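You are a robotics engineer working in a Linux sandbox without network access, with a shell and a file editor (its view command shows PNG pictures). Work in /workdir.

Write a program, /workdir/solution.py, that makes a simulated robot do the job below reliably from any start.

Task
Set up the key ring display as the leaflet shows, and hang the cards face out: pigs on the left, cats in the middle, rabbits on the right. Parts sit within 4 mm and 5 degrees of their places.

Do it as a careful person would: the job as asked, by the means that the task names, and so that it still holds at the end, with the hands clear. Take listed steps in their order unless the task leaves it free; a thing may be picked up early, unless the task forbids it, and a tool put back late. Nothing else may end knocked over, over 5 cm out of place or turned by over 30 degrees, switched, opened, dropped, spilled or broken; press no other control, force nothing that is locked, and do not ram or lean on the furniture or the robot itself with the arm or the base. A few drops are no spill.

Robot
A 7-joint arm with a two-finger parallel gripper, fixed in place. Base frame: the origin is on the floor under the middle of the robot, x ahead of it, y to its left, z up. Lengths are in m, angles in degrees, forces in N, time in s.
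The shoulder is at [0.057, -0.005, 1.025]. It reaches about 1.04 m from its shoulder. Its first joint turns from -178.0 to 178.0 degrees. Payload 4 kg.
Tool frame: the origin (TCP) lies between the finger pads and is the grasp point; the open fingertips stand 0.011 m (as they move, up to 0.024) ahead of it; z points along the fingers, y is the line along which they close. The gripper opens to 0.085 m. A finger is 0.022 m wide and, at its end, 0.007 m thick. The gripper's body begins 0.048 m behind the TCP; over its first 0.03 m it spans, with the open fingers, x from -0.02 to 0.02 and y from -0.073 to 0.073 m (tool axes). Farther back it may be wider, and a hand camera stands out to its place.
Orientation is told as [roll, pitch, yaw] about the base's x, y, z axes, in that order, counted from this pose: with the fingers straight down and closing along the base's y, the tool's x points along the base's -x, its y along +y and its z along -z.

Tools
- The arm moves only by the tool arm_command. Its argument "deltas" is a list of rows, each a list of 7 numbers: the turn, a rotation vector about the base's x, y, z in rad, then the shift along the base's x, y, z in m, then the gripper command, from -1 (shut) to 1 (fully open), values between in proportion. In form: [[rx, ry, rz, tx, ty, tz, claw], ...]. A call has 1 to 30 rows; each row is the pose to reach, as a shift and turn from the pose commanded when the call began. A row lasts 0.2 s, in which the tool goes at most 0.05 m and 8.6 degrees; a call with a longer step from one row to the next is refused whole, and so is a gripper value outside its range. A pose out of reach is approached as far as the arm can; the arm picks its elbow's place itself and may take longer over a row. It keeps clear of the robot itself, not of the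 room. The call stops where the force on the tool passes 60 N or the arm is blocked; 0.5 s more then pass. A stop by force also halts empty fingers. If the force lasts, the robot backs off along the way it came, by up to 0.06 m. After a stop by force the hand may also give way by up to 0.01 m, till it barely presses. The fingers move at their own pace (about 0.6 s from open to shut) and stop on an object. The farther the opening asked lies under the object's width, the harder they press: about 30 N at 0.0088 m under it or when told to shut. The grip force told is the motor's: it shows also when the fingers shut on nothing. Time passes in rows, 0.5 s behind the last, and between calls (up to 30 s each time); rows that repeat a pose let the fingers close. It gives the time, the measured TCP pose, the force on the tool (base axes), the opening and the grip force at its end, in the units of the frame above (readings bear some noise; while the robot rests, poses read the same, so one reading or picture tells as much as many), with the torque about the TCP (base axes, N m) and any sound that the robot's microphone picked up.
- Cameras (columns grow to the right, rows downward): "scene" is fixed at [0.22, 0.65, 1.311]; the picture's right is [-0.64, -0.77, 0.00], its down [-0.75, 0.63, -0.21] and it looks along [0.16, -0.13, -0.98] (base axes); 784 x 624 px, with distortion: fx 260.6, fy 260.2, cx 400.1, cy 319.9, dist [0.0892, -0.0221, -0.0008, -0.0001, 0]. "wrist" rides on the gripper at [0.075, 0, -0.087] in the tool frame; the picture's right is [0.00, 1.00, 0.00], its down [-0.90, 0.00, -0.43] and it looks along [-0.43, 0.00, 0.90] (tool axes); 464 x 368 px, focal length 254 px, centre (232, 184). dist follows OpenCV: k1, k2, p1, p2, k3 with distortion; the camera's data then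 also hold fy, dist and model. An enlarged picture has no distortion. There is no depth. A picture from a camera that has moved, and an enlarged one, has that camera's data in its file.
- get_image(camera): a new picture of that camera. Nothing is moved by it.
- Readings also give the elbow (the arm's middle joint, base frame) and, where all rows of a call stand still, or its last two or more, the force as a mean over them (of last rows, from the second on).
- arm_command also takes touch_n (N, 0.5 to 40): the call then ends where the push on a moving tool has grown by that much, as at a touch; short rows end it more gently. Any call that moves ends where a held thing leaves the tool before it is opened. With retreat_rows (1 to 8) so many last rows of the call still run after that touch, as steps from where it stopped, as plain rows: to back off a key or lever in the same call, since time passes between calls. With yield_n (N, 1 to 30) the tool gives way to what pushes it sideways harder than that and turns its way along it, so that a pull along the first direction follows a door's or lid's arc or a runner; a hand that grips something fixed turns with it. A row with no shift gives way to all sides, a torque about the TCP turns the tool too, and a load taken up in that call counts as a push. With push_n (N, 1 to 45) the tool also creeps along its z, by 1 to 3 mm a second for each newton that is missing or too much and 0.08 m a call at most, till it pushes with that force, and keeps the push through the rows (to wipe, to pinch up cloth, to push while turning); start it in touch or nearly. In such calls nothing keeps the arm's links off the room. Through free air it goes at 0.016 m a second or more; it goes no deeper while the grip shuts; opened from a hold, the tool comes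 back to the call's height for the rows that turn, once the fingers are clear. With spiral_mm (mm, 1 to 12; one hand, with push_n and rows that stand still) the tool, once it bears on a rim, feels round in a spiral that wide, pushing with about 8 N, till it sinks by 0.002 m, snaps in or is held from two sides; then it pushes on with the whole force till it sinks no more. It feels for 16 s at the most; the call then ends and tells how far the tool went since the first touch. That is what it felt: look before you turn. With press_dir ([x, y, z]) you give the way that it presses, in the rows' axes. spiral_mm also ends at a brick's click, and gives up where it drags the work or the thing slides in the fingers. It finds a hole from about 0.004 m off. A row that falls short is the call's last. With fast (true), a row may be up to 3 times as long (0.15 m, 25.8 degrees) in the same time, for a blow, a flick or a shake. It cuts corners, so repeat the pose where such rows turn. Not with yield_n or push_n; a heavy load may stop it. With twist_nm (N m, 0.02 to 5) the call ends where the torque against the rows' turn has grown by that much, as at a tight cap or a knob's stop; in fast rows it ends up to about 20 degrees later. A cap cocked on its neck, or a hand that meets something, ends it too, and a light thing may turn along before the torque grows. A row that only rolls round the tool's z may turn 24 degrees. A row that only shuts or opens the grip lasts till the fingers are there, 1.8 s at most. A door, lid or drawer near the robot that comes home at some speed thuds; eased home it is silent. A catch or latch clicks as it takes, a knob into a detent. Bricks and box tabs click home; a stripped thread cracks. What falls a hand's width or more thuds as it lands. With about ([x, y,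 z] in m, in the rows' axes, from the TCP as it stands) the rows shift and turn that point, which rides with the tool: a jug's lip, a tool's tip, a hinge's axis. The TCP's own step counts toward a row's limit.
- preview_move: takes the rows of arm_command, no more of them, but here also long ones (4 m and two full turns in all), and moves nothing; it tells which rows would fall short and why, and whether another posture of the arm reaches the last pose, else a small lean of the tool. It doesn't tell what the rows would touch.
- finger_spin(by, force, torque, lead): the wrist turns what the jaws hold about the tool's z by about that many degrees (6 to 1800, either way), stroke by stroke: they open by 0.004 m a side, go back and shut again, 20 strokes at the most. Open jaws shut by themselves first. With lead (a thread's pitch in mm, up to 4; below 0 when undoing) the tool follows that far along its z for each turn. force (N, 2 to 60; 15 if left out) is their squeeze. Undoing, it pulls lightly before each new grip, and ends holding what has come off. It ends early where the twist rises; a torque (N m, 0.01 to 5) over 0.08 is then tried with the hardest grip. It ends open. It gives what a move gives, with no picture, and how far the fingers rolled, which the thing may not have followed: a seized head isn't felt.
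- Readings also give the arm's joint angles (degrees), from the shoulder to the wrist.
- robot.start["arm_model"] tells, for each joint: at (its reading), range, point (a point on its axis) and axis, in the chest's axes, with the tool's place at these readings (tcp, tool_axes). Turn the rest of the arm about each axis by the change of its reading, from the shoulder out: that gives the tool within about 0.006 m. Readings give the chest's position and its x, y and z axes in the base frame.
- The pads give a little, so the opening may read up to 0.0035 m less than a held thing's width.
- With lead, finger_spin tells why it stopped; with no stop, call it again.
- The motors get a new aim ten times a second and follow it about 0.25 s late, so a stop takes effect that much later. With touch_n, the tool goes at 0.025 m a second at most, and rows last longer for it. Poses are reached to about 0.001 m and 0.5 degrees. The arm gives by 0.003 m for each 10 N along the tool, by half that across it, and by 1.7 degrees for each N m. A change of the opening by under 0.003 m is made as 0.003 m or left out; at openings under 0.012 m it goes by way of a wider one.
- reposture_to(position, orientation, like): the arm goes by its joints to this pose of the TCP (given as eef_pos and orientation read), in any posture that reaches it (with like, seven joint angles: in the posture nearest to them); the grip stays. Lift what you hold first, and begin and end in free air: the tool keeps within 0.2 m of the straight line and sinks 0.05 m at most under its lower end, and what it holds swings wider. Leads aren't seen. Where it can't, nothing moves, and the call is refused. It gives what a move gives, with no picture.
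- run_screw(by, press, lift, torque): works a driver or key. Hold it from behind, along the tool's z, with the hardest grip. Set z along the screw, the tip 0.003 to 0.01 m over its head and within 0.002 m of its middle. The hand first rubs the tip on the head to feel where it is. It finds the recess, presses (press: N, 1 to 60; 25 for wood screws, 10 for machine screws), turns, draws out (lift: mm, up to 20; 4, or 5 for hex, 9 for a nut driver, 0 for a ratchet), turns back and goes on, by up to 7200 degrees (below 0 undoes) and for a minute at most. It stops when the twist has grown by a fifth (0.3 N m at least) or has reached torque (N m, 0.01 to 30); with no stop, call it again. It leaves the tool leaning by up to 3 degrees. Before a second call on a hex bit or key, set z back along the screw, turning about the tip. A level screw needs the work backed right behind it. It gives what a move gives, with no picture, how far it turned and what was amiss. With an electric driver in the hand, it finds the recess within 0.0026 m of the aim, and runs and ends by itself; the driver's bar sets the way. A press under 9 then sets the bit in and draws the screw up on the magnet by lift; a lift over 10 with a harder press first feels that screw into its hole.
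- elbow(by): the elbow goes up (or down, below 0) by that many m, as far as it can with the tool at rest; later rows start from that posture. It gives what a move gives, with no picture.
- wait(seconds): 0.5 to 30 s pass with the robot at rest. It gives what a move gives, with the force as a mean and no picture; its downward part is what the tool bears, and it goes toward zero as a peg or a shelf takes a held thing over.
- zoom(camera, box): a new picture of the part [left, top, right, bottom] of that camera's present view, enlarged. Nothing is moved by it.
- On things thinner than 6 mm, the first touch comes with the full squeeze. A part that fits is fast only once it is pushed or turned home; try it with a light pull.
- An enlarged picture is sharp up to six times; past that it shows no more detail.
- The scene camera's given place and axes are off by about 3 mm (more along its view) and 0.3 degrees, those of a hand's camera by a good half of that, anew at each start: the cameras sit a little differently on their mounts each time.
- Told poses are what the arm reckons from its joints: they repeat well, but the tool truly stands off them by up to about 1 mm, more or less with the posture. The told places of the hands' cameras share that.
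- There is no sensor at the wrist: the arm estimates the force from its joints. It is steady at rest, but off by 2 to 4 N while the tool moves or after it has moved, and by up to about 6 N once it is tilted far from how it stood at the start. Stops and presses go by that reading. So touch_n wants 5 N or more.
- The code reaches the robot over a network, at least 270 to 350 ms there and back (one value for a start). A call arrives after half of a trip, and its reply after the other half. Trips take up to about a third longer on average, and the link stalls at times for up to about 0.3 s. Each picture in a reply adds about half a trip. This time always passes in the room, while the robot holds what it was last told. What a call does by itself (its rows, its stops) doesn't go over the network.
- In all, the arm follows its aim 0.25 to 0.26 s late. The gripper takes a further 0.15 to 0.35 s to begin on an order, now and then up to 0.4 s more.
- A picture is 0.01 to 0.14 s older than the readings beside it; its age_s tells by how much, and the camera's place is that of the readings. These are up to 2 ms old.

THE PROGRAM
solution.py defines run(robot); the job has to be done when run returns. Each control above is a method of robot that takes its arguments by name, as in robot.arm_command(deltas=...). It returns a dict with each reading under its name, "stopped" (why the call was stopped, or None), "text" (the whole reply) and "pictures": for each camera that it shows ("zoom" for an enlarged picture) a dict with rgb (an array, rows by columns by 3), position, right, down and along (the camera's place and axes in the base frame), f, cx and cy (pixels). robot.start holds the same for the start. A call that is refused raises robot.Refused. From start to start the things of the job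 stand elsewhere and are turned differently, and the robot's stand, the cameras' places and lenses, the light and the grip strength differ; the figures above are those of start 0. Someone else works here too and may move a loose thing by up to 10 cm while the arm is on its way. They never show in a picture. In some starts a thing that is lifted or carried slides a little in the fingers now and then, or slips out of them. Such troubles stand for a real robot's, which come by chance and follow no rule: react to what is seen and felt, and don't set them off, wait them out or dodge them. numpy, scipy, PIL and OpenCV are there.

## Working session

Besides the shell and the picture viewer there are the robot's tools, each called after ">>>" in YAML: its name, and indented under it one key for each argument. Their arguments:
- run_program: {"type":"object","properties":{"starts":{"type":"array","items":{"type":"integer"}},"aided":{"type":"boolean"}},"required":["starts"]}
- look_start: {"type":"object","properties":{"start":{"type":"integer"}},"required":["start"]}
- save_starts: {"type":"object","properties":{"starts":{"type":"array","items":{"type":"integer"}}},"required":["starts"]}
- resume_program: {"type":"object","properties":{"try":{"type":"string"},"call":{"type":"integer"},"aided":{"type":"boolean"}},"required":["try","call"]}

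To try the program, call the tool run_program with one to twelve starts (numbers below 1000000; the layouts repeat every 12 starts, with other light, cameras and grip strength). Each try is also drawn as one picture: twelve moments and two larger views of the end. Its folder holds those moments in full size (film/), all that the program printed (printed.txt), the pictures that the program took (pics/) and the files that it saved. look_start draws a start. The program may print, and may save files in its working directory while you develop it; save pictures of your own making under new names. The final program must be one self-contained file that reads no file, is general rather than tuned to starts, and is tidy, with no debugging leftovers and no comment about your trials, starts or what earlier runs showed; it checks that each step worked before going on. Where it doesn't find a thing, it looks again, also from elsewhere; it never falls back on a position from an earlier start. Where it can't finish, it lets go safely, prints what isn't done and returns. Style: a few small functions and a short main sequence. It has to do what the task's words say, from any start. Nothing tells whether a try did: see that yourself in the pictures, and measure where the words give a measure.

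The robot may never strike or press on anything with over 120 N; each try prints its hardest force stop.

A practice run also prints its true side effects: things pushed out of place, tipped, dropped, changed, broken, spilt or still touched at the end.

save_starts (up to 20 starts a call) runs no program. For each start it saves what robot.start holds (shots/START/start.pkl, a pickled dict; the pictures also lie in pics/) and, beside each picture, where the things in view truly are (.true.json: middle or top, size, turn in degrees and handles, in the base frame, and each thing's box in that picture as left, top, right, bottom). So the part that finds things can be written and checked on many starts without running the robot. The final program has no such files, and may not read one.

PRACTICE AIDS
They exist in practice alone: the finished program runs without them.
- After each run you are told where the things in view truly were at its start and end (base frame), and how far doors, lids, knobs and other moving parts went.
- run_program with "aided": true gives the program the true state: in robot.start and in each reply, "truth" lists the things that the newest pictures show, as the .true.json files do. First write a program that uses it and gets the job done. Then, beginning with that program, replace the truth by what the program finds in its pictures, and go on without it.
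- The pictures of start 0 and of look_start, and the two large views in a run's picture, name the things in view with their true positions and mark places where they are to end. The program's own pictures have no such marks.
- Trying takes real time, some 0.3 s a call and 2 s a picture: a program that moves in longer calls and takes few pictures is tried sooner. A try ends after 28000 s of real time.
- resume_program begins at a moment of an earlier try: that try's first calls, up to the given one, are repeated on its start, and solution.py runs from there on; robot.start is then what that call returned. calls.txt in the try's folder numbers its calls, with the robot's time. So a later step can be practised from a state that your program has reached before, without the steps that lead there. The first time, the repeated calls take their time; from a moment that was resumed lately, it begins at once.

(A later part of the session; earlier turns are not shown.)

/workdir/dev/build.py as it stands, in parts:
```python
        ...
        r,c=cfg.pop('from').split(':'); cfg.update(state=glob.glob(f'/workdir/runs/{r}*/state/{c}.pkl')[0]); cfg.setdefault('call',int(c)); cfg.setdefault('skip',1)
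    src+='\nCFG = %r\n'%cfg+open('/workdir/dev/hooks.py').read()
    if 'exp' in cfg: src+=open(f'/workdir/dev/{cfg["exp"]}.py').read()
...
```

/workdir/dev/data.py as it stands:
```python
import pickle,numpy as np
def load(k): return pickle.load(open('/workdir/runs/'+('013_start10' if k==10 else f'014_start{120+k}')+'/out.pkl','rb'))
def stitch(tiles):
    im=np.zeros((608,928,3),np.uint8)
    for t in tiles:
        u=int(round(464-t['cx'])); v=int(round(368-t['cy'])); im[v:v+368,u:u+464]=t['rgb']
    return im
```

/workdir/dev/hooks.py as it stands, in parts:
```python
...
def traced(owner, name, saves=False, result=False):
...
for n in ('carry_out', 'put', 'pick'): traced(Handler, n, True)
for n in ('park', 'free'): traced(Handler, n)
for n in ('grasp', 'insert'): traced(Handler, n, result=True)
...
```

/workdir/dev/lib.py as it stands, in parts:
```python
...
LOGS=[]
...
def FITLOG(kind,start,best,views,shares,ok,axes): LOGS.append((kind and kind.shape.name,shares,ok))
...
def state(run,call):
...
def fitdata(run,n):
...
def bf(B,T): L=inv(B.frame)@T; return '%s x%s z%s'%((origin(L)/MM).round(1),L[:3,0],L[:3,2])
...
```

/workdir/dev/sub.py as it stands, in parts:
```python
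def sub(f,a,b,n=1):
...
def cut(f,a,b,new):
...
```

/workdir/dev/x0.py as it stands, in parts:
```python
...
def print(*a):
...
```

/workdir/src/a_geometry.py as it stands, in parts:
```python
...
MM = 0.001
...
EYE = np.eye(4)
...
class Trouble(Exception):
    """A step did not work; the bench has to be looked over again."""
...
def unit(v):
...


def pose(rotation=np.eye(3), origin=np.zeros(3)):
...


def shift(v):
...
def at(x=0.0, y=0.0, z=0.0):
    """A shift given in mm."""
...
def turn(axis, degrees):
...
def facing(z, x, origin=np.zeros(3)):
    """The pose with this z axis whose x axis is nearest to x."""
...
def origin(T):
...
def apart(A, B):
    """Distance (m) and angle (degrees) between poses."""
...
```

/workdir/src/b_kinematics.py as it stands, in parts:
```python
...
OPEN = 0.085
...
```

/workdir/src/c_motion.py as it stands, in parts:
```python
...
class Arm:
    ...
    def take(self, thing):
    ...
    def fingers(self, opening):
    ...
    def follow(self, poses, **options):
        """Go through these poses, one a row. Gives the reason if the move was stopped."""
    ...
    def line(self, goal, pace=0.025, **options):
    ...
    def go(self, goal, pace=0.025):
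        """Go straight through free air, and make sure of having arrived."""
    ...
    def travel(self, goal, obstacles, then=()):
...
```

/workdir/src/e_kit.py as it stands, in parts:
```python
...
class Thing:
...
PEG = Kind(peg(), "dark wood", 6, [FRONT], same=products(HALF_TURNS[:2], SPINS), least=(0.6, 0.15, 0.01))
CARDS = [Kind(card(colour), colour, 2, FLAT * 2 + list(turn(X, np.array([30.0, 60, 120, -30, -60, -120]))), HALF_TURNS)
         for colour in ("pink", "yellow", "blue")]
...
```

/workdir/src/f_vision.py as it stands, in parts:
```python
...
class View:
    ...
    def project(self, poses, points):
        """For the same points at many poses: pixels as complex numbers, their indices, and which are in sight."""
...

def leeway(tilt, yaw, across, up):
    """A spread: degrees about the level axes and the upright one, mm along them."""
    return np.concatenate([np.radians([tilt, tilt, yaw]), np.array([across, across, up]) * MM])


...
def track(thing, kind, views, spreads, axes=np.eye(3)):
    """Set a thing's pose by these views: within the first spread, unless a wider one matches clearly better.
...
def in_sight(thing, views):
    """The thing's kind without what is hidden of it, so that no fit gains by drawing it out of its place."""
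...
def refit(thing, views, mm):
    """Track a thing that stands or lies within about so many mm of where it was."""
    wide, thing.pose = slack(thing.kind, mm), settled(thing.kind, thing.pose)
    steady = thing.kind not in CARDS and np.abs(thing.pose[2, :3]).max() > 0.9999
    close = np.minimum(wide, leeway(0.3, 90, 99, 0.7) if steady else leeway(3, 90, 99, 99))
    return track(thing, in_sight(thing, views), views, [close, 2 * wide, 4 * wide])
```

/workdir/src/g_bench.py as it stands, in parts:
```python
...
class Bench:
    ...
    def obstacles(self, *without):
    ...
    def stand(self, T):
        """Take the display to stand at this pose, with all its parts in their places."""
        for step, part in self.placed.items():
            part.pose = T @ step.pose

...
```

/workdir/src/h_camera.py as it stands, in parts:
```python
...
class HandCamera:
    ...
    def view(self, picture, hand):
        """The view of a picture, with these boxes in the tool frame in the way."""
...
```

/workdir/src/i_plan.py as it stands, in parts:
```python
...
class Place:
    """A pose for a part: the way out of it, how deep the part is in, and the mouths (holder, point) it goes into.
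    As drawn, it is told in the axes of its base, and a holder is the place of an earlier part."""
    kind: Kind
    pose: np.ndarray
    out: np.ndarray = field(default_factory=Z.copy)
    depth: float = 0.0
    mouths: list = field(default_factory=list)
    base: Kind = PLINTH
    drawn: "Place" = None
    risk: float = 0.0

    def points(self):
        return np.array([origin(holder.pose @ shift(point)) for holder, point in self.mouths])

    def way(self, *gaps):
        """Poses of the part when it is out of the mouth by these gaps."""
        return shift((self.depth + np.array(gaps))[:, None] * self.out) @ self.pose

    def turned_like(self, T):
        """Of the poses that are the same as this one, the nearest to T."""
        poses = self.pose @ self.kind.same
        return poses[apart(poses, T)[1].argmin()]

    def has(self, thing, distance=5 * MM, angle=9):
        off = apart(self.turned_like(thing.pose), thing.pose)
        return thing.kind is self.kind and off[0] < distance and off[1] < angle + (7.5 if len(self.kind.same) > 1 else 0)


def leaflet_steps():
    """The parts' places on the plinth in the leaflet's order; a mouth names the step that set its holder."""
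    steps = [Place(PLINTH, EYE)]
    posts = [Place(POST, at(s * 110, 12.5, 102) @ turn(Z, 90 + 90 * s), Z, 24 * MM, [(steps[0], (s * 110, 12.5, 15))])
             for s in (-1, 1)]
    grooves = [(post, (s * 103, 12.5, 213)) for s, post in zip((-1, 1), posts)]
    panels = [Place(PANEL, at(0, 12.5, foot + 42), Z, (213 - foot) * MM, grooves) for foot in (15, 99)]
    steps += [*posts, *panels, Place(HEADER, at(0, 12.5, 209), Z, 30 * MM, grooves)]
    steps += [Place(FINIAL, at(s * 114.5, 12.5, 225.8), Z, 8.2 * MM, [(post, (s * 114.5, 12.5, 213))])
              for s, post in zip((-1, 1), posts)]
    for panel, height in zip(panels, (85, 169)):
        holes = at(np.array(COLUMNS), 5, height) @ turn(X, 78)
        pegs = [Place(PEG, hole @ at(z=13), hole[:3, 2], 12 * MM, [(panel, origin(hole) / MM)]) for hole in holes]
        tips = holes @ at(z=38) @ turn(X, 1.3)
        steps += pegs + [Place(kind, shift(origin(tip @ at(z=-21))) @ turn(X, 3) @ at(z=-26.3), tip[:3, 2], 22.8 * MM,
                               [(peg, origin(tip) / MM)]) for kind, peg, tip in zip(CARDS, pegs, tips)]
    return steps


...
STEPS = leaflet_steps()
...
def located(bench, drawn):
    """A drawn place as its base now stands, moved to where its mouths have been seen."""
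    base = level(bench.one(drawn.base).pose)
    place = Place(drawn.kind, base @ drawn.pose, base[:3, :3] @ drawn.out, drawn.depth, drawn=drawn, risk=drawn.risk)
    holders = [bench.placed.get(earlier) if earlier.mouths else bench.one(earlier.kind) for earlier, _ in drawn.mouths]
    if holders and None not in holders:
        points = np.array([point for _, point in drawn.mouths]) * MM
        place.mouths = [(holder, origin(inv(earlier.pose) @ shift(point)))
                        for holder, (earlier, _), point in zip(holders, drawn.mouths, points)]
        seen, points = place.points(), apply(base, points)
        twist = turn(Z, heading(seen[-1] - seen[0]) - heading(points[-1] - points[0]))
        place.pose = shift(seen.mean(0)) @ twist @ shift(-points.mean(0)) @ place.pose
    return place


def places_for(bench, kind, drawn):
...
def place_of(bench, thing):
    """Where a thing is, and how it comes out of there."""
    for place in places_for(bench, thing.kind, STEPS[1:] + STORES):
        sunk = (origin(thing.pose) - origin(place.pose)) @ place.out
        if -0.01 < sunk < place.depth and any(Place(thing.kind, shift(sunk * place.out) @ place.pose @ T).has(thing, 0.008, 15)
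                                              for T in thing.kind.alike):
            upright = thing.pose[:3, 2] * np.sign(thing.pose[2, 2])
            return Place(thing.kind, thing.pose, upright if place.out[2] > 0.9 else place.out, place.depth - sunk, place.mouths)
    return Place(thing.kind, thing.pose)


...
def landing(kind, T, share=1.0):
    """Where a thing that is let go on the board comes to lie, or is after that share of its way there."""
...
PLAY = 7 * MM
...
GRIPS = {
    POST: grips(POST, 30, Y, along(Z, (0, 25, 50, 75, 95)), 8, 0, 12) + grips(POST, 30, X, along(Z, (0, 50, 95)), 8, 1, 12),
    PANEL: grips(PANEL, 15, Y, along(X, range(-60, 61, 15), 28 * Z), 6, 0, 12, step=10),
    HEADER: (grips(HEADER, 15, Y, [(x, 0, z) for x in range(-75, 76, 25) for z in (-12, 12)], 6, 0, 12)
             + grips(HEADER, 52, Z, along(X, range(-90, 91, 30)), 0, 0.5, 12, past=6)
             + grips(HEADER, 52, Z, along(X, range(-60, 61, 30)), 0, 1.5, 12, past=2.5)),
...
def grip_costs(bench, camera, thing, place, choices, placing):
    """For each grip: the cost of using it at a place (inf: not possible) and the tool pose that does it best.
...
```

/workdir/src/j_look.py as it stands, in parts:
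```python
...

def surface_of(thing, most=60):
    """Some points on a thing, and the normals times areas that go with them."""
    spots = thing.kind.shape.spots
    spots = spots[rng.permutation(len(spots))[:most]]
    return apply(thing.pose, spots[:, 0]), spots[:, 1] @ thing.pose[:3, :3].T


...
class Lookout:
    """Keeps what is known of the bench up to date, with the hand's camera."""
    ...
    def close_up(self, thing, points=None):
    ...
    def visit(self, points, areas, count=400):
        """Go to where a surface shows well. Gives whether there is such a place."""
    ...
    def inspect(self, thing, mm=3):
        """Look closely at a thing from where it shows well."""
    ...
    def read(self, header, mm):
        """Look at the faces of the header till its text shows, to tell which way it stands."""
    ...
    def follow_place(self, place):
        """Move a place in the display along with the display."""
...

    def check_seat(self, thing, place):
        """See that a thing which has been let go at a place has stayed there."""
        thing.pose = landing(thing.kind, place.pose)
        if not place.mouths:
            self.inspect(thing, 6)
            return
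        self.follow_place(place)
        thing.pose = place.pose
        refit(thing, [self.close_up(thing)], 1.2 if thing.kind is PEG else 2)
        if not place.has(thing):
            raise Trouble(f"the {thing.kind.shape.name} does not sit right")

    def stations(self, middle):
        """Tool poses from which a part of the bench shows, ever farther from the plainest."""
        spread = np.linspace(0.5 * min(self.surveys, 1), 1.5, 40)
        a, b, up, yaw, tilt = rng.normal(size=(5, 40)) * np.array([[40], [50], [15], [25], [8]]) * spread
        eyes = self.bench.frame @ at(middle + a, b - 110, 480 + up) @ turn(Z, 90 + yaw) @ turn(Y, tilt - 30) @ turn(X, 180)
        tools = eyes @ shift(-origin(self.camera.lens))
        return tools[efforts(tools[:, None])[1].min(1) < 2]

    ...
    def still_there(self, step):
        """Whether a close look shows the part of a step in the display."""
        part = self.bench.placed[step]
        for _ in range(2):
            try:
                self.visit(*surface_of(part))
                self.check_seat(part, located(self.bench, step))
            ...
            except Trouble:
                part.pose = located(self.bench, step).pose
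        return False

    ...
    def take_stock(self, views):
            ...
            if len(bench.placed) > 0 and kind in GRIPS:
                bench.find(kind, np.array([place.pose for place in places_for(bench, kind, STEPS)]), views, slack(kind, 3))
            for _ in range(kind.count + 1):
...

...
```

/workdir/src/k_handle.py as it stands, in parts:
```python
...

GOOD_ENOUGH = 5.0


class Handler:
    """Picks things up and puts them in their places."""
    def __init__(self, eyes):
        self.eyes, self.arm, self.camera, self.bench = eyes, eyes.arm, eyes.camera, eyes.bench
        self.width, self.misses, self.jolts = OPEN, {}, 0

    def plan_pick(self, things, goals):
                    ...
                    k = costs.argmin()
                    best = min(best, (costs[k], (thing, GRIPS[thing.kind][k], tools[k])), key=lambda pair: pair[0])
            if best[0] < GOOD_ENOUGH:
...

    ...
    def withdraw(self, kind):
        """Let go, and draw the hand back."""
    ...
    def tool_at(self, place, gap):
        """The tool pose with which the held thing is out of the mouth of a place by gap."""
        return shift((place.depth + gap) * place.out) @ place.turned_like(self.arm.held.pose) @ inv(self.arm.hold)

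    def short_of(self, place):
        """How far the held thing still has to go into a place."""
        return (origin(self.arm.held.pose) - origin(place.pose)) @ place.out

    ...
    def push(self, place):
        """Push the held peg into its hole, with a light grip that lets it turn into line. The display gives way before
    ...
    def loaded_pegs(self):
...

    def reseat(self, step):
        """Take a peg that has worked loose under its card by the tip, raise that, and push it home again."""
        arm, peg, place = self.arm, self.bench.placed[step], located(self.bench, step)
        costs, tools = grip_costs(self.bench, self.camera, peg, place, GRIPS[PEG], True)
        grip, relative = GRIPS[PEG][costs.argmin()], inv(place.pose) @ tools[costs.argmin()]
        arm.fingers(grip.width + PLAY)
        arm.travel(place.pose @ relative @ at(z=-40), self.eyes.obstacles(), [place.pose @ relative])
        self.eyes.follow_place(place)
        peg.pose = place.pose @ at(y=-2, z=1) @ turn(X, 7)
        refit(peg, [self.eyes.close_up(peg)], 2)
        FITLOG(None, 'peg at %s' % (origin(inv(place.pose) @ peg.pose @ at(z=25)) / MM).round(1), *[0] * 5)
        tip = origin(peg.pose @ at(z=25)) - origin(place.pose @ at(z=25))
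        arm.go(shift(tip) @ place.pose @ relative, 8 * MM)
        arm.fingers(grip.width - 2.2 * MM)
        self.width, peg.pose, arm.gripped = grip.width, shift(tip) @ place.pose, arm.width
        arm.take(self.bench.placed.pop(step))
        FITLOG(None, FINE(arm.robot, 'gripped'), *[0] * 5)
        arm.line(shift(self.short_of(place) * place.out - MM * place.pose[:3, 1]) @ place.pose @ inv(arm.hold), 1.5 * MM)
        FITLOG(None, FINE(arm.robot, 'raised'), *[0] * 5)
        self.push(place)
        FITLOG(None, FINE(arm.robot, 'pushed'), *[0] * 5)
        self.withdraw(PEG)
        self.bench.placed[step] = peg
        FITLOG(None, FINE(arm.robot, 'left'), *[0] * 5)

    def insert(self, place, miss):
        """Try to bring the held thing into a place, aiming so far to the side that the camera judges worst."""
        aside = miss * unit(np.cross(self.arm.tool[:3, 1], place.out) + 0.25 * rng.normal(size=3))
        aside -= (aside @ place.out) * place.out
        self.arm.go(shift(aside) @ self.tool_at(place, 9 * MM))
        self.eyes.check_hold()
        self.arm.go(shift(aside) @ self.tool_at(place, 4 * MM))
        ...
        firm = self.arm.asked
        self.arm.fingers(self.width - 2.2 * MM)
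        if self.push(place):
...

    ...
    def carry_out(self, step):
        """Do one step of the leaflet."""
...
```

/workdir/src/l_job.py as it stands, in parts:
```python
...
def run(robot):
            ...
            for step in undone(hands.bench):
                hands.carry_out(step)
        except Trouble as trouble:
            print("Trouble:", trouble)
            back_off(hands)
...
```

View /workdir/tmp/a.png

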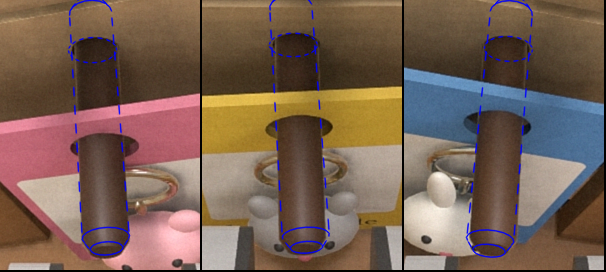

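```bash
cd /workdir
cat dev/sub.py; cat > tmp/e.py <<'E'
exec(open('/workdir/dev/sub.py').read())
sub('i','''    """A pose for a part: the way out of it, how deep the part is in, and the mouths (holder, point) it goes into.
    As drawn, it is told in the axes of its base, and a holder is the place of an earlier part."""''',
'''    """A pose for a part: the way out of it, how deep the part is in, the mouths (holder, point) it goes into, and how
    it sags once let go. As drawn, it is told in the axes of its base, and a holder is the place of an earlier part."""''')
sub('i','''    risk: float = 0.0

    def points''','''    risk: float = 0.0
    sag: np.ndarray = field(default_factory=EYE.copy)

    @property
    def rest(self):
        return self.pose @ self.sag

    def points''')
cut('i','        off = apart(self.turned_like(thing.pose), thing.pose)','def leaflet_steps','''        off, askew = apart(self.rest @ self.kind.same, thing.pose)
        return thing.kind is self.kind and ((off < distance) & (askew < angle + 7.5 * (len(self.kind.same) > 1))).any()


def sagging(out=0.0, aside=0.0):
    """How a peg lies in its hole: the lower the more mm it is out, and so many degrees aside."""
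    return at(y=-0.4, z=-13) @ turn(X, 6 + 1.5 * out) @ turn(Y, aside) @ at(z=13 + out)


''')
cut('i','        pegs = [Place(PEG, hole @ at(z=13)','    return steps','''        pegs = [Place(PEG, hole @ at(z=13), hole[:3, 2], 12 * MM, [(panel, origin(hole) / MM)], sag=sagging()) for hole in holes]
        tips = [peg.rest @ at(z=25) @ turn(X, -4.7) for peg in pegs]
        steps += pegs + [Place(kind, shift(origin(tip @ at(z=-19))) @ turn(X, 3) @ at(z=-26.3), tip[:3, 2], 20.8 * MM,
                               [(peg, origin(tip) / MM)], sag=at(z=-1)) for kind, peg, tip in zip(CARDS, pegs, tips)]
''')
sub('i','''    place = Place(drawn.kind, base @ drawn.pose, base[:3, :3] @ drawn.out, drawn.depth, drawn=drawn, risk=drawn.risk)''',
'''    place = replace(drawn, pose=base @ drawn.pose, out=base[:3, :3] @ drawn.out, mouths=[], drawn=drawn)''')
sub('i','origin(inv(earlier.pose) @ shift(point)))','origin(inv(earlier.rest) @ shift(point)))')
sub('g','part.pose = T @ step.pose','part.pose = T @ step.rest')
sub('f','''def leeway(tilt''','''def darkness(view, poses, outline, outward):
    """For each pose: how much darker the view is just within an outline (in mm) than just outside it."""
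    inside, outside = (view.features[2].take(view.project(poses, (outline + s * outward) * MM)[1]) for s in (-0.7, 0.7))
    return np.minimum(outside - inside, 0.6).mean(1)


def leeway(tilt''')
sub('f','''    return track(thing, in_sight(thing, views), views, [close, 2 * wide, 4 * wide])''',
'''    return track(thing, in_sight(thing, views), views, [close, *(np.minimum(k * wide, leeway(6, 90, 99, 99)) for k in (2, 4))])''')
cut('j','    def check_seat(','    def stations','''    def gauge(self, peg, place):
        """Find a peg in the display by its dark tip. Gives how far it is out of its hole."""
        peg.pose, view = place.rest, self.close_up(peg)
        out, aside = np.reshape(np.meshgrid(np.arange(-0.6, 7, 0.2), np.arange(-6, 6.1, 0.5)), (2, -1))
        poses = place.pose @ sagging(out, aside)
        seen_as = facing(Z, -origin(inv(peg.pose) @ view.camera))[:3, :3]
        scores = darkness(view, poses, *np.swapaxes(PEG_TIP @ seen_as.T, 0, 1))
        FITLOG(PEG, peg.pose, poses[scores.argmax()], [view], np.array([scores.max(), out[scores.argmax()]]), True, peg.pose[:3, :3])
        if scores.max() < 0.2:
            raise Trouble("a peg is not in its hole")
        peg.pose = poses[scores.argmax()]
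        return out[scores.argmax()] * MM

    def loosest(self, steps):
        """Of the pegs of these steps: how far the loosest is out of its hole, and its step."""
        tips = np.array([located(self.bench, step).rest @ at(z=25) for step in steps])
        self.visit(origin(tips), unit(tips[:, :3, 1] + tips[:, :3, 2]))
        self.follow(origin(tips).mean(0))
        return max(((self.gauge(self.bench.placed[step], located(self.bench, step)), step) for step in steps), key=first)

    def check_seat(self, thing, place):
        """See that a thing which has been let go at a place has stayed there."""
        thing.pose = landing(thing.kind, place.pose)
        if not place.mouths:
            self.inspect(thing, 6)
            return
        self.follow_place(place)
        thing.pose = place.rest
        if thing.kind is PEG and place.drawn in STEPS:
            self.gauge(thing, place)
        else:
            refit(thing, [self.close_up(thing)], 2)
        if not place.has(thing, *(7 * MM, 15) * (thing.kind in CARDS)):
            raise Trouble(f"the {thing.kind.shape.name} does not sit right")

''')
sub('j','''

def surface_of''','''PEG_TIP = np.array([((2.4, y, 25), Z) for y in (-1.5, -0.5, 0.5, 1.5)]
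                   + [((0, 3.94 * s, z), s * Y) for s in (-1, 1) for z in (13, 17, 21)])


def surface_of''')
sub('j','part.pose = located(self.bench, step).pose','part.pose = located(self.bench, step).rest')
sub('j','np.array([place.pose for place in places_for(bench, kind, STEPS)])','np.array([place.rest for place in places_for(bench, kind, STEPS)])')
sub('k','self.width, self.misses, self.jolts = OPEN, {}, 0','self.width, self.misses = OPEN, {}')
sub('k','key=lambda pair: pair[0]','key=first')
sub('f','key=lambda pair: pair[0]','key=first')
sub('k','(origin(self.arm.held.pose) - origin(place.pose)) @ place.out','(origin(self.arm.tool @ self.arm.hold) - origin(place.pose)) @ place.out')
sub('k','place.turned_like(self.arm.held.pose)','place.turned_like(self.arm.tool @ self.arm.hold)')
cut('k','    def reseat(','    def insert(','''    def reseat(self, step):
        """Take a peg that has worked loose by its tip, raise that into line with the hole, and push it home again."""
        arm, peg, place = self.arm, self.bench.placed[step], located(self.bench, step)
        costs, tools = grip_costs(self.bench, self.camera, peg, place, GRIPS[PEG], True)
        if np.isinf(costs.min()):
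            raise Trouble("a loose peg can't be reached")
        self.width, relative = GRIPS[PEG][costs.argmin()].width, inv(place.pose) @ tools[costs.argmin()]
        arm.fingers(self.width + PLAY)
        arm.travel(place.pose @ relative @ at(z=-40), self.eyes.obstacles(), [place.pose @ relative])
        self.eyes.follow_place(place)
        self.eyes.gauge(peg, place)
        peg.pose = shift(origin(peg.pose @ at(z=25)) - origin(place.pose @ at(z=25))) @ place.pose
        arm.go(peg.pose @ relative, 8 * MM)
        arm.fingers(self.width - LIGHT_SQUEEZE)
        arm.gripped = arm.width
        arm.take(peg)
        try:
            arm.line(shift(self.short_of(place) * place.out) @ place.pose @ at(y=-1) @ relative, 1.5 * MM)
            self.push(place)
        finally:
            self.withdraw(PEG)

    def firm_pegs(self):
        """Push home the pegs that have worked loose: under its card a peg creeps out at each jolt."""
        for _ in range(6 * bool(self.loaded_pegs())):
            out, step = self.eyes.loosest(self.loaded_pegs())
            if out < 1.3 * MM:
                return
            self.reseat(step)

''')
sub('k','self.arm.fingers(self.width - 2.2 * MM)','self.arm.fingers(self.width - LIGHT_SQUEEZE)')
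sub('k','GOOD_ENOUGH = 5.0\n','GOOD_ENOUGH = 5.0\nLIGHT_SQUEEZE = 2.2 * MM\n')
sub('l','''                hands.carry_out(step)
''','''                hands.carry_out(step)
                hands.firm_pegs()
''')
E
python tmp/e.py; head -30 src/a_geometry.py; grep -n "first" src/*.py | cut -c1-140
```

```text
def sub(f,a,b,n=1):
    f='/workdir/'+f if '/' in f else __import__('glob').glob(f'/workdir/src/{f[0]}_*.py')[0]
    s=open(f).read(); assert a in s,(f,a); open(f,'w').write(s.replace(a,b,n))
def cut(f,a,b,new):
    f='/workdir/'+f if '/' in f else __import__('glob').glob(f'/workdir/src/{f[0]}_*.py')[0]
    s=open(f).read(); i=s.index(a); j=s.index(b,i) if b else len(s); open(f,'w').write(s[:i]+new+s[j:])
"""Sets up the key ring display from its kit and hangs the cards.

Every part is a small model (edges, colours, boxes, grips). Its pose is found by fitting that model to pictures;
a grip is chosen that suits both where the part lies and where it goes, with a rest in between where none does.
Poses are 4x4 matrices in the base frame. A box is the pose that maps the cube from -1 to 1 onto it.
"""
import copy
import itertools
import warnings
from dataclasses import dataclass, field, replace

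import cv2
import numpy as np
from numpy.linalg import inv, norm
from scipy.spatial.transform import Rotation

MM = 0.001
X, Y, Z = np.eye(3)
EYE = np.eye(4)
rng = np.random.default_rng(0)


class Trouble(Exception):
    """A step did not work; the bench has to be looked over again."""


# ---------------------------------------------------------------- geometry

def unit(v):
    return v / np.maximum(norm(v, axis=-1, keepdims=True), 1e-12)
src/a_geometry.py:150:    """After how many times its length each way from the eye first enters a box; inf where it misses all."""
src/a_geometry.py:154:    first, second = (-1 - start) / ways, (1 - start) / ways
src/a_geometry.py:155:    enter, leave = np.minimum(first, second).max(1), np.maximum(first, second).min(1)
src/c_motion.py:9:def between(first, last, degrees=4):
src/c_motion.py:11:    return np.linspace(first, last, int(np.abs(last - first).max() / degrees) + 2)
src/c_motion.py:14:def swings_wide(first, last):
src/c_motion.py:16:    way = origin(links(between(first, last))[2])
src/c_motion.py:61:        for first in range(0, len(poses), 30):
src/c_motion.py:62:            part = poses[first:first + 30]
src/c_motion.py:101:        """Free postures round the way to a goal, those with the least detour first."""
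src/c_motion.py:115:            """The first of these ways, or one that ends near the stop, led on to the stop; None if none is free."""
src/d_shapes.py:14:    def edge(self, first, last, left, right, rounded=False, weight=1):
src/d_shapes.py:15:        count = int(np.ceil(norm(last - first) / self.grain))
src/d_shapes.py:16:        step = (last - first) / count
src/d_shapes.py:17:        rows = [[first + (i + 0.5) * step, weight * step, left, right] for i in range(count)]
src/d_shapes.py:57:        for first, last in zip(points, points[1:]):
src/d_shapes.py:58:            self.edge(first, last, normal, normal, weight=weight)
src/f_vision.py:237:    """Set a thing's pose by these views: within the first spread, unless a wider one matches clearly better.
src/f_vision.py:249:    thing.pose = max(fits, key=first)[1]
src/i_plan.py:258:    """The cost of going on from each place (the goals first), and of going on with each grip."""
src/j_look.py:48:        """Those of these tool poses from which a surface shows, the best first."""
src/j_look.py:151:        return max(((self.gauge(self.bench.placed[step], located(self.bench, step)), step) for step in steps), key=first)
src/j_look.py:235:        """Keep the things that are still there, and find the others: first where they belong, then anywhere."""
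src/k_handle.py:23:                    best = min(best, (costs[k], (thing, GRIPS[thing.kind][k], tools[k])), key=first)
src/l_job.py:13:    """Ways to slide the plinth to its goal, the best first: four poses each, and the loose things that are in the way."""
src/l_job.py:31:    """The best way for the plinth that the arm can follow: its poses, the grip, and what has to be cleared away first."""
```

```bash
cd /workdir && cat > tmp/e.py <<'E'
exec(open('/workdir/dev/sub.py').read())
for k in 'fjk': sub(k,'key=first','key=itemgetter(0)')
sub('a','from dataclasses import dataclass, field, replace\n','from dataclasses import dataclass, field, replace\nfrom operator import itemgetter\n')
sub('i','''    def has(self, thing, distance=5 * MM, angle=9):
''','''    def has(self, thing, roughly=False):
        distance, angle = (8 * MM, 15) if roughly or self.kind in CARDS else (5 * MM, 9)
''')
sub('i','.has(thing, 0.008, 15)','.has(thing, True)')
sub('j','place.has(thing, *(7 * MM, 15) * (thing.kind in CARDS))','place.has(thing)')
sub('dev/hooks.py',"for n in ('park', 'free'): traced(Handler, n)","for n in ('park', 'free', 'reseat'): traced(Handler, n)")
E
python tmp/e.py; export OMP_NUM_THREADS=1 OPENBLAS_NUM_THREADS=1; cat dev/build.py; cat > tmp/t.py <<'E'
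exec(open('/workdir/dev/lib.py').read())
h=state('045',687)
for i in (8,11,14,17):
    p=located(h.bench,STEPS[i]); print(i,(origin(STEPS[i].rest)/MM).round(1),bf(h.bench,p.rest), p.depth)
for n in (2,11,21):
    kind,start,best,axes,V=fitdata('051',n); P=start@inv(at(y=-2, z=1) @ turn(X, 7))
    h.eyes.close_up=lambda t:V[0]; t=Thing(PEG,P)
    print(h.eyes.gauge(t,Place(PEG,P,sag=sagging())),LOGS[-1], (origin(inv(P)@t.pose@at(z=25))/MM).round(1))
E
python tmp/t.py; python tmp/s.py 5 7 2>&1 | tail -12 | cut -c1-200
```

```text
"""python dev/build.py [final] [key=value ..]   from=RUNDIR:CALL resumes"""
import sys,glob,re
src=''.join(open(f).read() for f in sorted(glob.glob('/workdir/src/*.py')))
if 'final' in sys.argv: src=re.sub(r'\n *FITLOG\(.*','',src)
else:
    cfg={a.split('=')[0]:a.split('=')[1] for a in sys.argv[1:]}; cfg={k:int(v) if v.lstrip('-').isdigit() else v for k,v in cfg.items()}
    if 'from' in cfg:
        r,c=cfg.pop('from').split(':'); cfg.update(state=glob.glob(f'/workdir/runs/{r}*/state/{c}.pkl')[0]); cfg.setdefault('call',int(c)); cfg.setdefault('skip',1)
    src+='\nCFG = %r\n'%cfg+open('/workdir/dev/hooks.py').read()
    if 'exp' in cfg: src+=open(f'/workdir/dev/{cfg["exp"]}.py').read()
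compile(src,'solution.py','exec'); open('/workdir/solution.py','w').write(src)
8 [-62.  -8.  86.] [-62.5  77.5  99.5] x[1. 0. 0.] z[ 0.   -0.99  0.1 ] 0.012
11 [-62.  -12.8  57.8] [-62.5  73.5  75.6] x[1. 0. 0.] z[ 0.   -0.05  1.  ] 0.020800000000000003
14 [-62.  -8. 170.] [-62.5  77.5 183.5] x[1. 0. 0.] z[ 0.   -0.99  0.1 ] 0.012
17 [-62.  -12.8 141.8] [-62.5  73.5 159.6] x[1. 0. 0.] z[ 0.   -0.05  1.  ] 0.020800000000000003
0.0016 ('peg', array([0.59, 1.6 ]), True) [ 1.  -6.2 26.2]
0.0014 ('peg', array([0.56, 1.4 ]), True) [-0.7 -6.  26. ]
0.0014 ('peg', array([0.47, 1.4 ]), True) [-2.7 -5.9 25.9]
== 5 8.8 []
yellow card [0.18 0.46 0.2 ] False | finial [0.54 0.87 0.63] True
== 7 8.7 []
```

```bash
cd /workdir && python dev/build.py troubles=5 limit=2400
```

```text
(no output)
```

>>> run_program:
  starts: [5,4]
  aided: true

```text
start 5: the program ran to its end; ended at 361 s after 161 calls; force stops 0; side effects: none; picture: runs/052_start5/film.png
truly, at the start (base frame, m): display plinth middle [0.286, 0.607, 0.764], turned -52.0 degrees; grooved post middle [-0.094, 0.618, 0.764], turned 43.0 degrees; grooved post middle [-0.048, 0.665, 0.764], turned 43.0 degrees; peg panel middle [0.081, 0.804, 0.797], turned -44.0 degrees; dark wooden peg middle [0.308, 0.316, 0.78], turned -44.0 degrees; pig key ring card middle [0.528, 0.421, 0.756], turned 28.0 degrees; dark wooden peg middle [0.348, 0.278, 0.78], turned -44.0 degrees; cat key ring card middle [0.549, 0.351, 0.761], turned -44.0 degrees; dark wooden peg middle [0.387, 0.24, 0.78], turned -44.0 degrees; rabbit key ring card middle [0.427, 0.428, 0.792], turned -44.0 degrees; peg panel middle [0.043, 0.765, 0.797], turned -44.0 degrees; dark wooden peg middle [0.27, 0.277, 0.78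], turned -44.0 degrees; pig key ring card middle [0.596, 0.229, 0.744], turned 73.0 degrees; dark wooden peg middle [0.31, 0.239, 0.78], turned -44.0 degrees; cat key ring card middle [0.378, 0.378, 0.792], turned -44.0 degrees; dark wooden peg middle [0.35, 0.201, 0.78], turned -44.0 degrees
truly, at the end (base frame, m): display plinth middle [0.263, 0.568, 0.764], turned -45.0 degrees; grooved post middle [-0.094, 0.618, 0.764], turned 34.0 degrees; grooved post middle [-0.003, 0.588, 0.764], turned 34.0 degrees; peg panel middle [0.081, 0.804, 0.797], turned -44.0 degrees; dark wooden peg middle [0.308, 0.316, 0.78], turned -44.0 degrees; pig key ring card middle [0.528, 0.421, 0.756], turned 28.0 degrees; dark wooden peg middle [0.348, 0.278, 0.78], turned -44.0 degrees; cat key ring card middle [0.549, 0.351, 0.761], turned -44.0 degrees; dark wooden peg middle [0.387, 0.24, 0.78], turned -44.0 degrees; rabbit key ring card middle [0.427, 0.428, 0.792], turned -44.0 degrees; peg panel middle [0.043, 0.765, 0.797], turned -44.0 degrees; dark wooden peg middle [0.27, 0.277, 0.78], turned -44.0 degrees; pig key ring card middle [0.596, 0.229, 0.744], turned 73.0 degrees; dark wooden peg middle [0.31, 0.239, 0.78], turned -44.0 degrees; cat key ring card middle [0.378, 0.378, 0.792], turned -44.0 degrees; dark wooden peg middle [0.35, 0.201, 0.78], turned -44.0 degrees
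Trouble: the post could not be taken
Trouble: the post can't be reached
Trouble: the post can't be reached
Trouble: the post can't be reached
Trouble: the post can't be reached
Trouble: the post can't be reached
halt troubles
calls 161 real 275 troubles 6

start 4: the program ran to its end; ended at 2528 s after 1374 calls; force stops 0; side effects: none; picture: runs/052_start4/film.png
truly, at the start (base frame, m): display plinth middle [0.263, 0.42, 0.764], turned -156.0 degrees; grooved post middle [0.004, 0.569, 0.764], turned -117.0 degrees; grooved post middle [0.05, 0.615, 0.764], turned -117.0 degrees; peg panel middle [0.18, 0.753, 0.797], turned -44.0 degrees; dark wooden peg middle [0.403, 0.264, 0.78], turned -44.0 degrees; pig key ring card middle [0.58, 0.319, 0.792], turned -44.0 degrees; dark wooden peg middle [0.443, 0.225, 0.78], turned -44.0 degrees; cat key ring card middle [0.681, 0.322, 0.755], turned -45.0 degrees; dark wooden peg middle [0.481, 0.186, 0.78], turned -45.0 degrees; rabbit key ring card middle [0.564, 0.376, 0.761], turned -35.0 degrees; peg panel middle [0.142, 0.714, 0.797], turned -44.0 degrees; dark wooden peg middle [0.366, 0.225, 0.78], turned -44.0 degrees; pig key ring card middle [0.664, 0.205, 0.756], turned 136.0 degrees; dark wooden peg middle [0.405, 0.186, 0.78], turned -44.0 degrees; cat key ring card middle [0.474, 0.325, 0.792], turned -44.0 degrees; dark wooden peg middle [0.444, 0.148, 0.78], turned -44.0 degrees
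truly, at the end (base frame, m): display plinth middle [0.351, 0.515, 0.764], turned -56.0 degrees; grooved post middle [0.423, 0.431, 0.866], turned 124.0 degrees; grooved post middle [0.3, 0.613, 0.866], turned -55.0 degrees; peg panel middle [0.361, 0.523, 0.905], turned -56.0 degrees; dark wooden peg middle [0.344, 0.512, 0.934], turned -54.0 degrees; pig key ring card middle [0.303, 0.558, 0.82], turned -62.0 degrees; dark wooden peg middle [0.342, 0.509, 0.848], turned -58.0 degrees; cat key ring card middle [0.351, 0.48, 0.812], turned -145.0 degrees; dark wooden peg middle [0.379, 0.46, 0.935], turned -28.0 degrees; rabbit key ring card middle [0.377, 0.455, 0.821], turned -75.0 degrees; peg panel middle [0.362, 0.522, 0.821], turned -56.0 degrees; dark wooden peg middle [0.379, 0.458, 0.85], turned 32.0 degrees; pig key ring card middle [0.299, 0.555, 0.905], turned -57.0 degrees; dark wooden peg middle [0.308, 0.561, 0.849], turned -59.0 degrees; cat key ring card middle [0.334, 0.507, 0.819], turned -86.0 degrees; dark wooden peg middle [0.309, 0.561, 0.933], turned -57.0 degrees
Trouble: the arm fell short of a pose
Trouble: the post is hidden
Trouble: a peg is not in its hole
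Trouble: a thing slipped out of the fingers
Trouble: the yellow card can't be reached
Trouble: the yellow card can't be reached
halt troubles
calls 1358 real 1904 troubles 6
```

```bash
cd /workdir; cut -c1-170 runs/052_start5/log.txt | head -60; tail -22 runs/052_start5/moves.txt | head -5 | cut -c1-200
```

```text
0 1s look_over
20 18s fit#1 pads [0.98 1] [0 0 0] [3.4 0.7 -3.3] 
20 27s missing [] undone [1, 2, 3, 4, 5, 6, 7, 8, 9, 10, 11, 12, 13, 14, 15, 16, 17, 18, 19]
20 27s set_plinth 
20 27s drag 
23 36s fit#2 plinth [0.94 0.97] [0.1 -0.5 0.4] [-1.1 1.5 -1.5] ERR [-1.1 -1.6 -1.1]
26 39s grasp -> True w29.6 g24
29 45s inspect plinth[-2 86 13] x[1 0 0] z[0 0 1] 
31 47s fit#3 plinth [0.98 0.97] [0 -0.1 -0.3] [0.1 -1 0.1] ERR [0 -1.4 -0.7]
31 47s carry_out step1 post
31 47s pick post[-290 -61 14] x[0 0 1] z[-1 0 0] grip30@[-8 0 2] z[-1 0 0.3] x[0.3 0 1] 
34 51s fit#4 post [0.91 0.97] [0.1 0.1 -0.1] [-2.6 -0.8 0.1] ERR [0.1 -2.3 0.4]
36 53s fit#5 post [0.64 0.71] [0.1 0.1 0] [-0.1 0 0.1] ERR [0.1 63.4 0.5]
36 53s fit#6 post [0.63 0.67] [1.3 0 -1.2] [1.3 0.2 0] ERR [0.5 63.6 0.5]
36 53s fit#7 post [0.63 0.67] [0.7 0.2 -3.5] [1.1 -3.5 0.7] ERR [0.3 63.2 0.7]
38 55s arm_command 7 F [1.8 -0.4 0.4] w36.5 STOP in row 5: the force on the tool chan 
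39 56s arm_command 9 F [0 -1.5 1.1] w36.5 STOP in row 5: the force on the tool chan 
40 58s arm_command 8 F [1 -0.8 0] w36.5 STOP in row 3: the force on the tool chan 
42 61s TROUBLE Trouble('the post could not be taken') ['carry_out', 'bring', 'pick']
42 61s look_over
59 83s missing [] undone [1, 2, 3, 4, 5, 6, 7, 8, 9, 10, 11, 12, 13, 14, 15, 16, 17, 18, 19]
59 83s set_plinth 
59 83s carry_out step1 post
59 83s free 
59 83s park header[-295 18 30] x[-1 0 0] z[0 0 1] 
59 84s inspect header[-295 18 30] x[-1 0 0] z[0 0 1]
61 90s fit#8 header [0.94 0.81] [-0.1 0 0] [-1.7 -0.2 -0.9] 
61 91s pick header[-297 17 29] x[1 0 0] z[0 0 1] grip15@[75 0 6] z[0 0 -1] x[-1 0 0] 
65 96s fit#9 header [0.8 1] [0 0 0] [0.4 -0.2 0.9] 
67 97s fit#10 header [0.86 1] [0 -0.1 0] [-0.3 0.3 0.8] 
70 100s grasp -> True w14.8 g20
72 103s fit#11 header [0.95 1] [-0.2 0 0] [0.3 -0.9 0.1] 
72 103s put rest header[0 -52 26] x[1 0 0] z[0 0 1] 
75 108s fit#12 header [0.89 1] [0.1 -0.3 -0.1] [-1.8 0.3 -0.1] 
77 110s fit#13 header [0.94 1] [0 0.1 0.1] [0.6 0 1.1] 
79 112s insert 0.0 -> True left -2.3 
81 115s inspect header[0 -52 26] x[1 0 0] z[0 0 1] 
85 120s fit#14 header [0.71 0.89] [0.7 -0.7 0.8] [2 0.3 -2.5] 
85 120s fit#15 header [0.94 0.89] [-2.3 2 0.3] [-0.8 13.9 2.3] 
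85 120s free 
85 120s TROUBLE Trouble("the post can't be reached") ['carry_out', 'free']
85 120s look_over
105 150s missing [] undone [1, 2, 3, 4, 5, 6, 7, 8, 9, 10, 11, 12, 13, 14, 15, 16, 17, 18, 19]
105 150s set_plinth 
105 150s carry_out step1 post
105 150s free 
105 150s TROUBLE Trouble("the post can't be reached") ['carry_out', 'free']
105 150s look_over
123 185s missing [] undone [1, 2, 3, 4, 5, 6, 7, 8, 9, 10, 11, 12, 13, 14, 15, 16, 17, 18, 19]
123 185s set_plinth 
123 185s carry_out step1 post
123 185s free 
123 185s TROUBLE Trouble("the post can't be reached") ['carry_out', 'free']
123 185s look_over
141 223s missing [] undone [1, 2, 3, 4, 5, 6, 7, 8, 9, 10, 11, 12, 13, 14, 15, 16, 17, 18, 19]
141 223s set_plinth 
141 223s carry_out step1 post
141 223s free 
141 223s TROUBLE Trouble("the post can't be reached") ['carry_out', 'free']
141 223s look_over
100 rep 0 dt3.3  [ 265.2  677.8 1131.4] [  -1.    46.4 -148.3] q [ 74  38 -30  58  62  71 -76] F [ 0.9 -2.7 -0.1] w22.3 
101 rep 0 dt2.6  [ -41.2  624.7 1125.5] [   0.1   36.7 -129.7] q [ 95  36 -42  60  60  85 -81] F [-0.9 -0.2  0.3] w22.3 
106 rep 0 dt16.0  [ 217.7  555.4 1039.3] [  22.8   22.4 -114.6] q [ 73  32 -29  76  48  74 -50] F [-1.3 -0.2  0.6] w22.3 
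107 rep 0 dt5.7  [ 376.3  132.5 1129.4] [  -0.2   32.4 -138.4] q [  7 -16   1 113 -21  58  43] F [-0.2  1.6 -0.4] w22.3 
112 rep 0 dt7.0  [ 171.9  385.6 1108.2] [  -0.1   37.1 -119.6] q [ 81 -11  -3 116  20  42 -35] F [ 1.3 -1.1 -0.1] w22.3 
```

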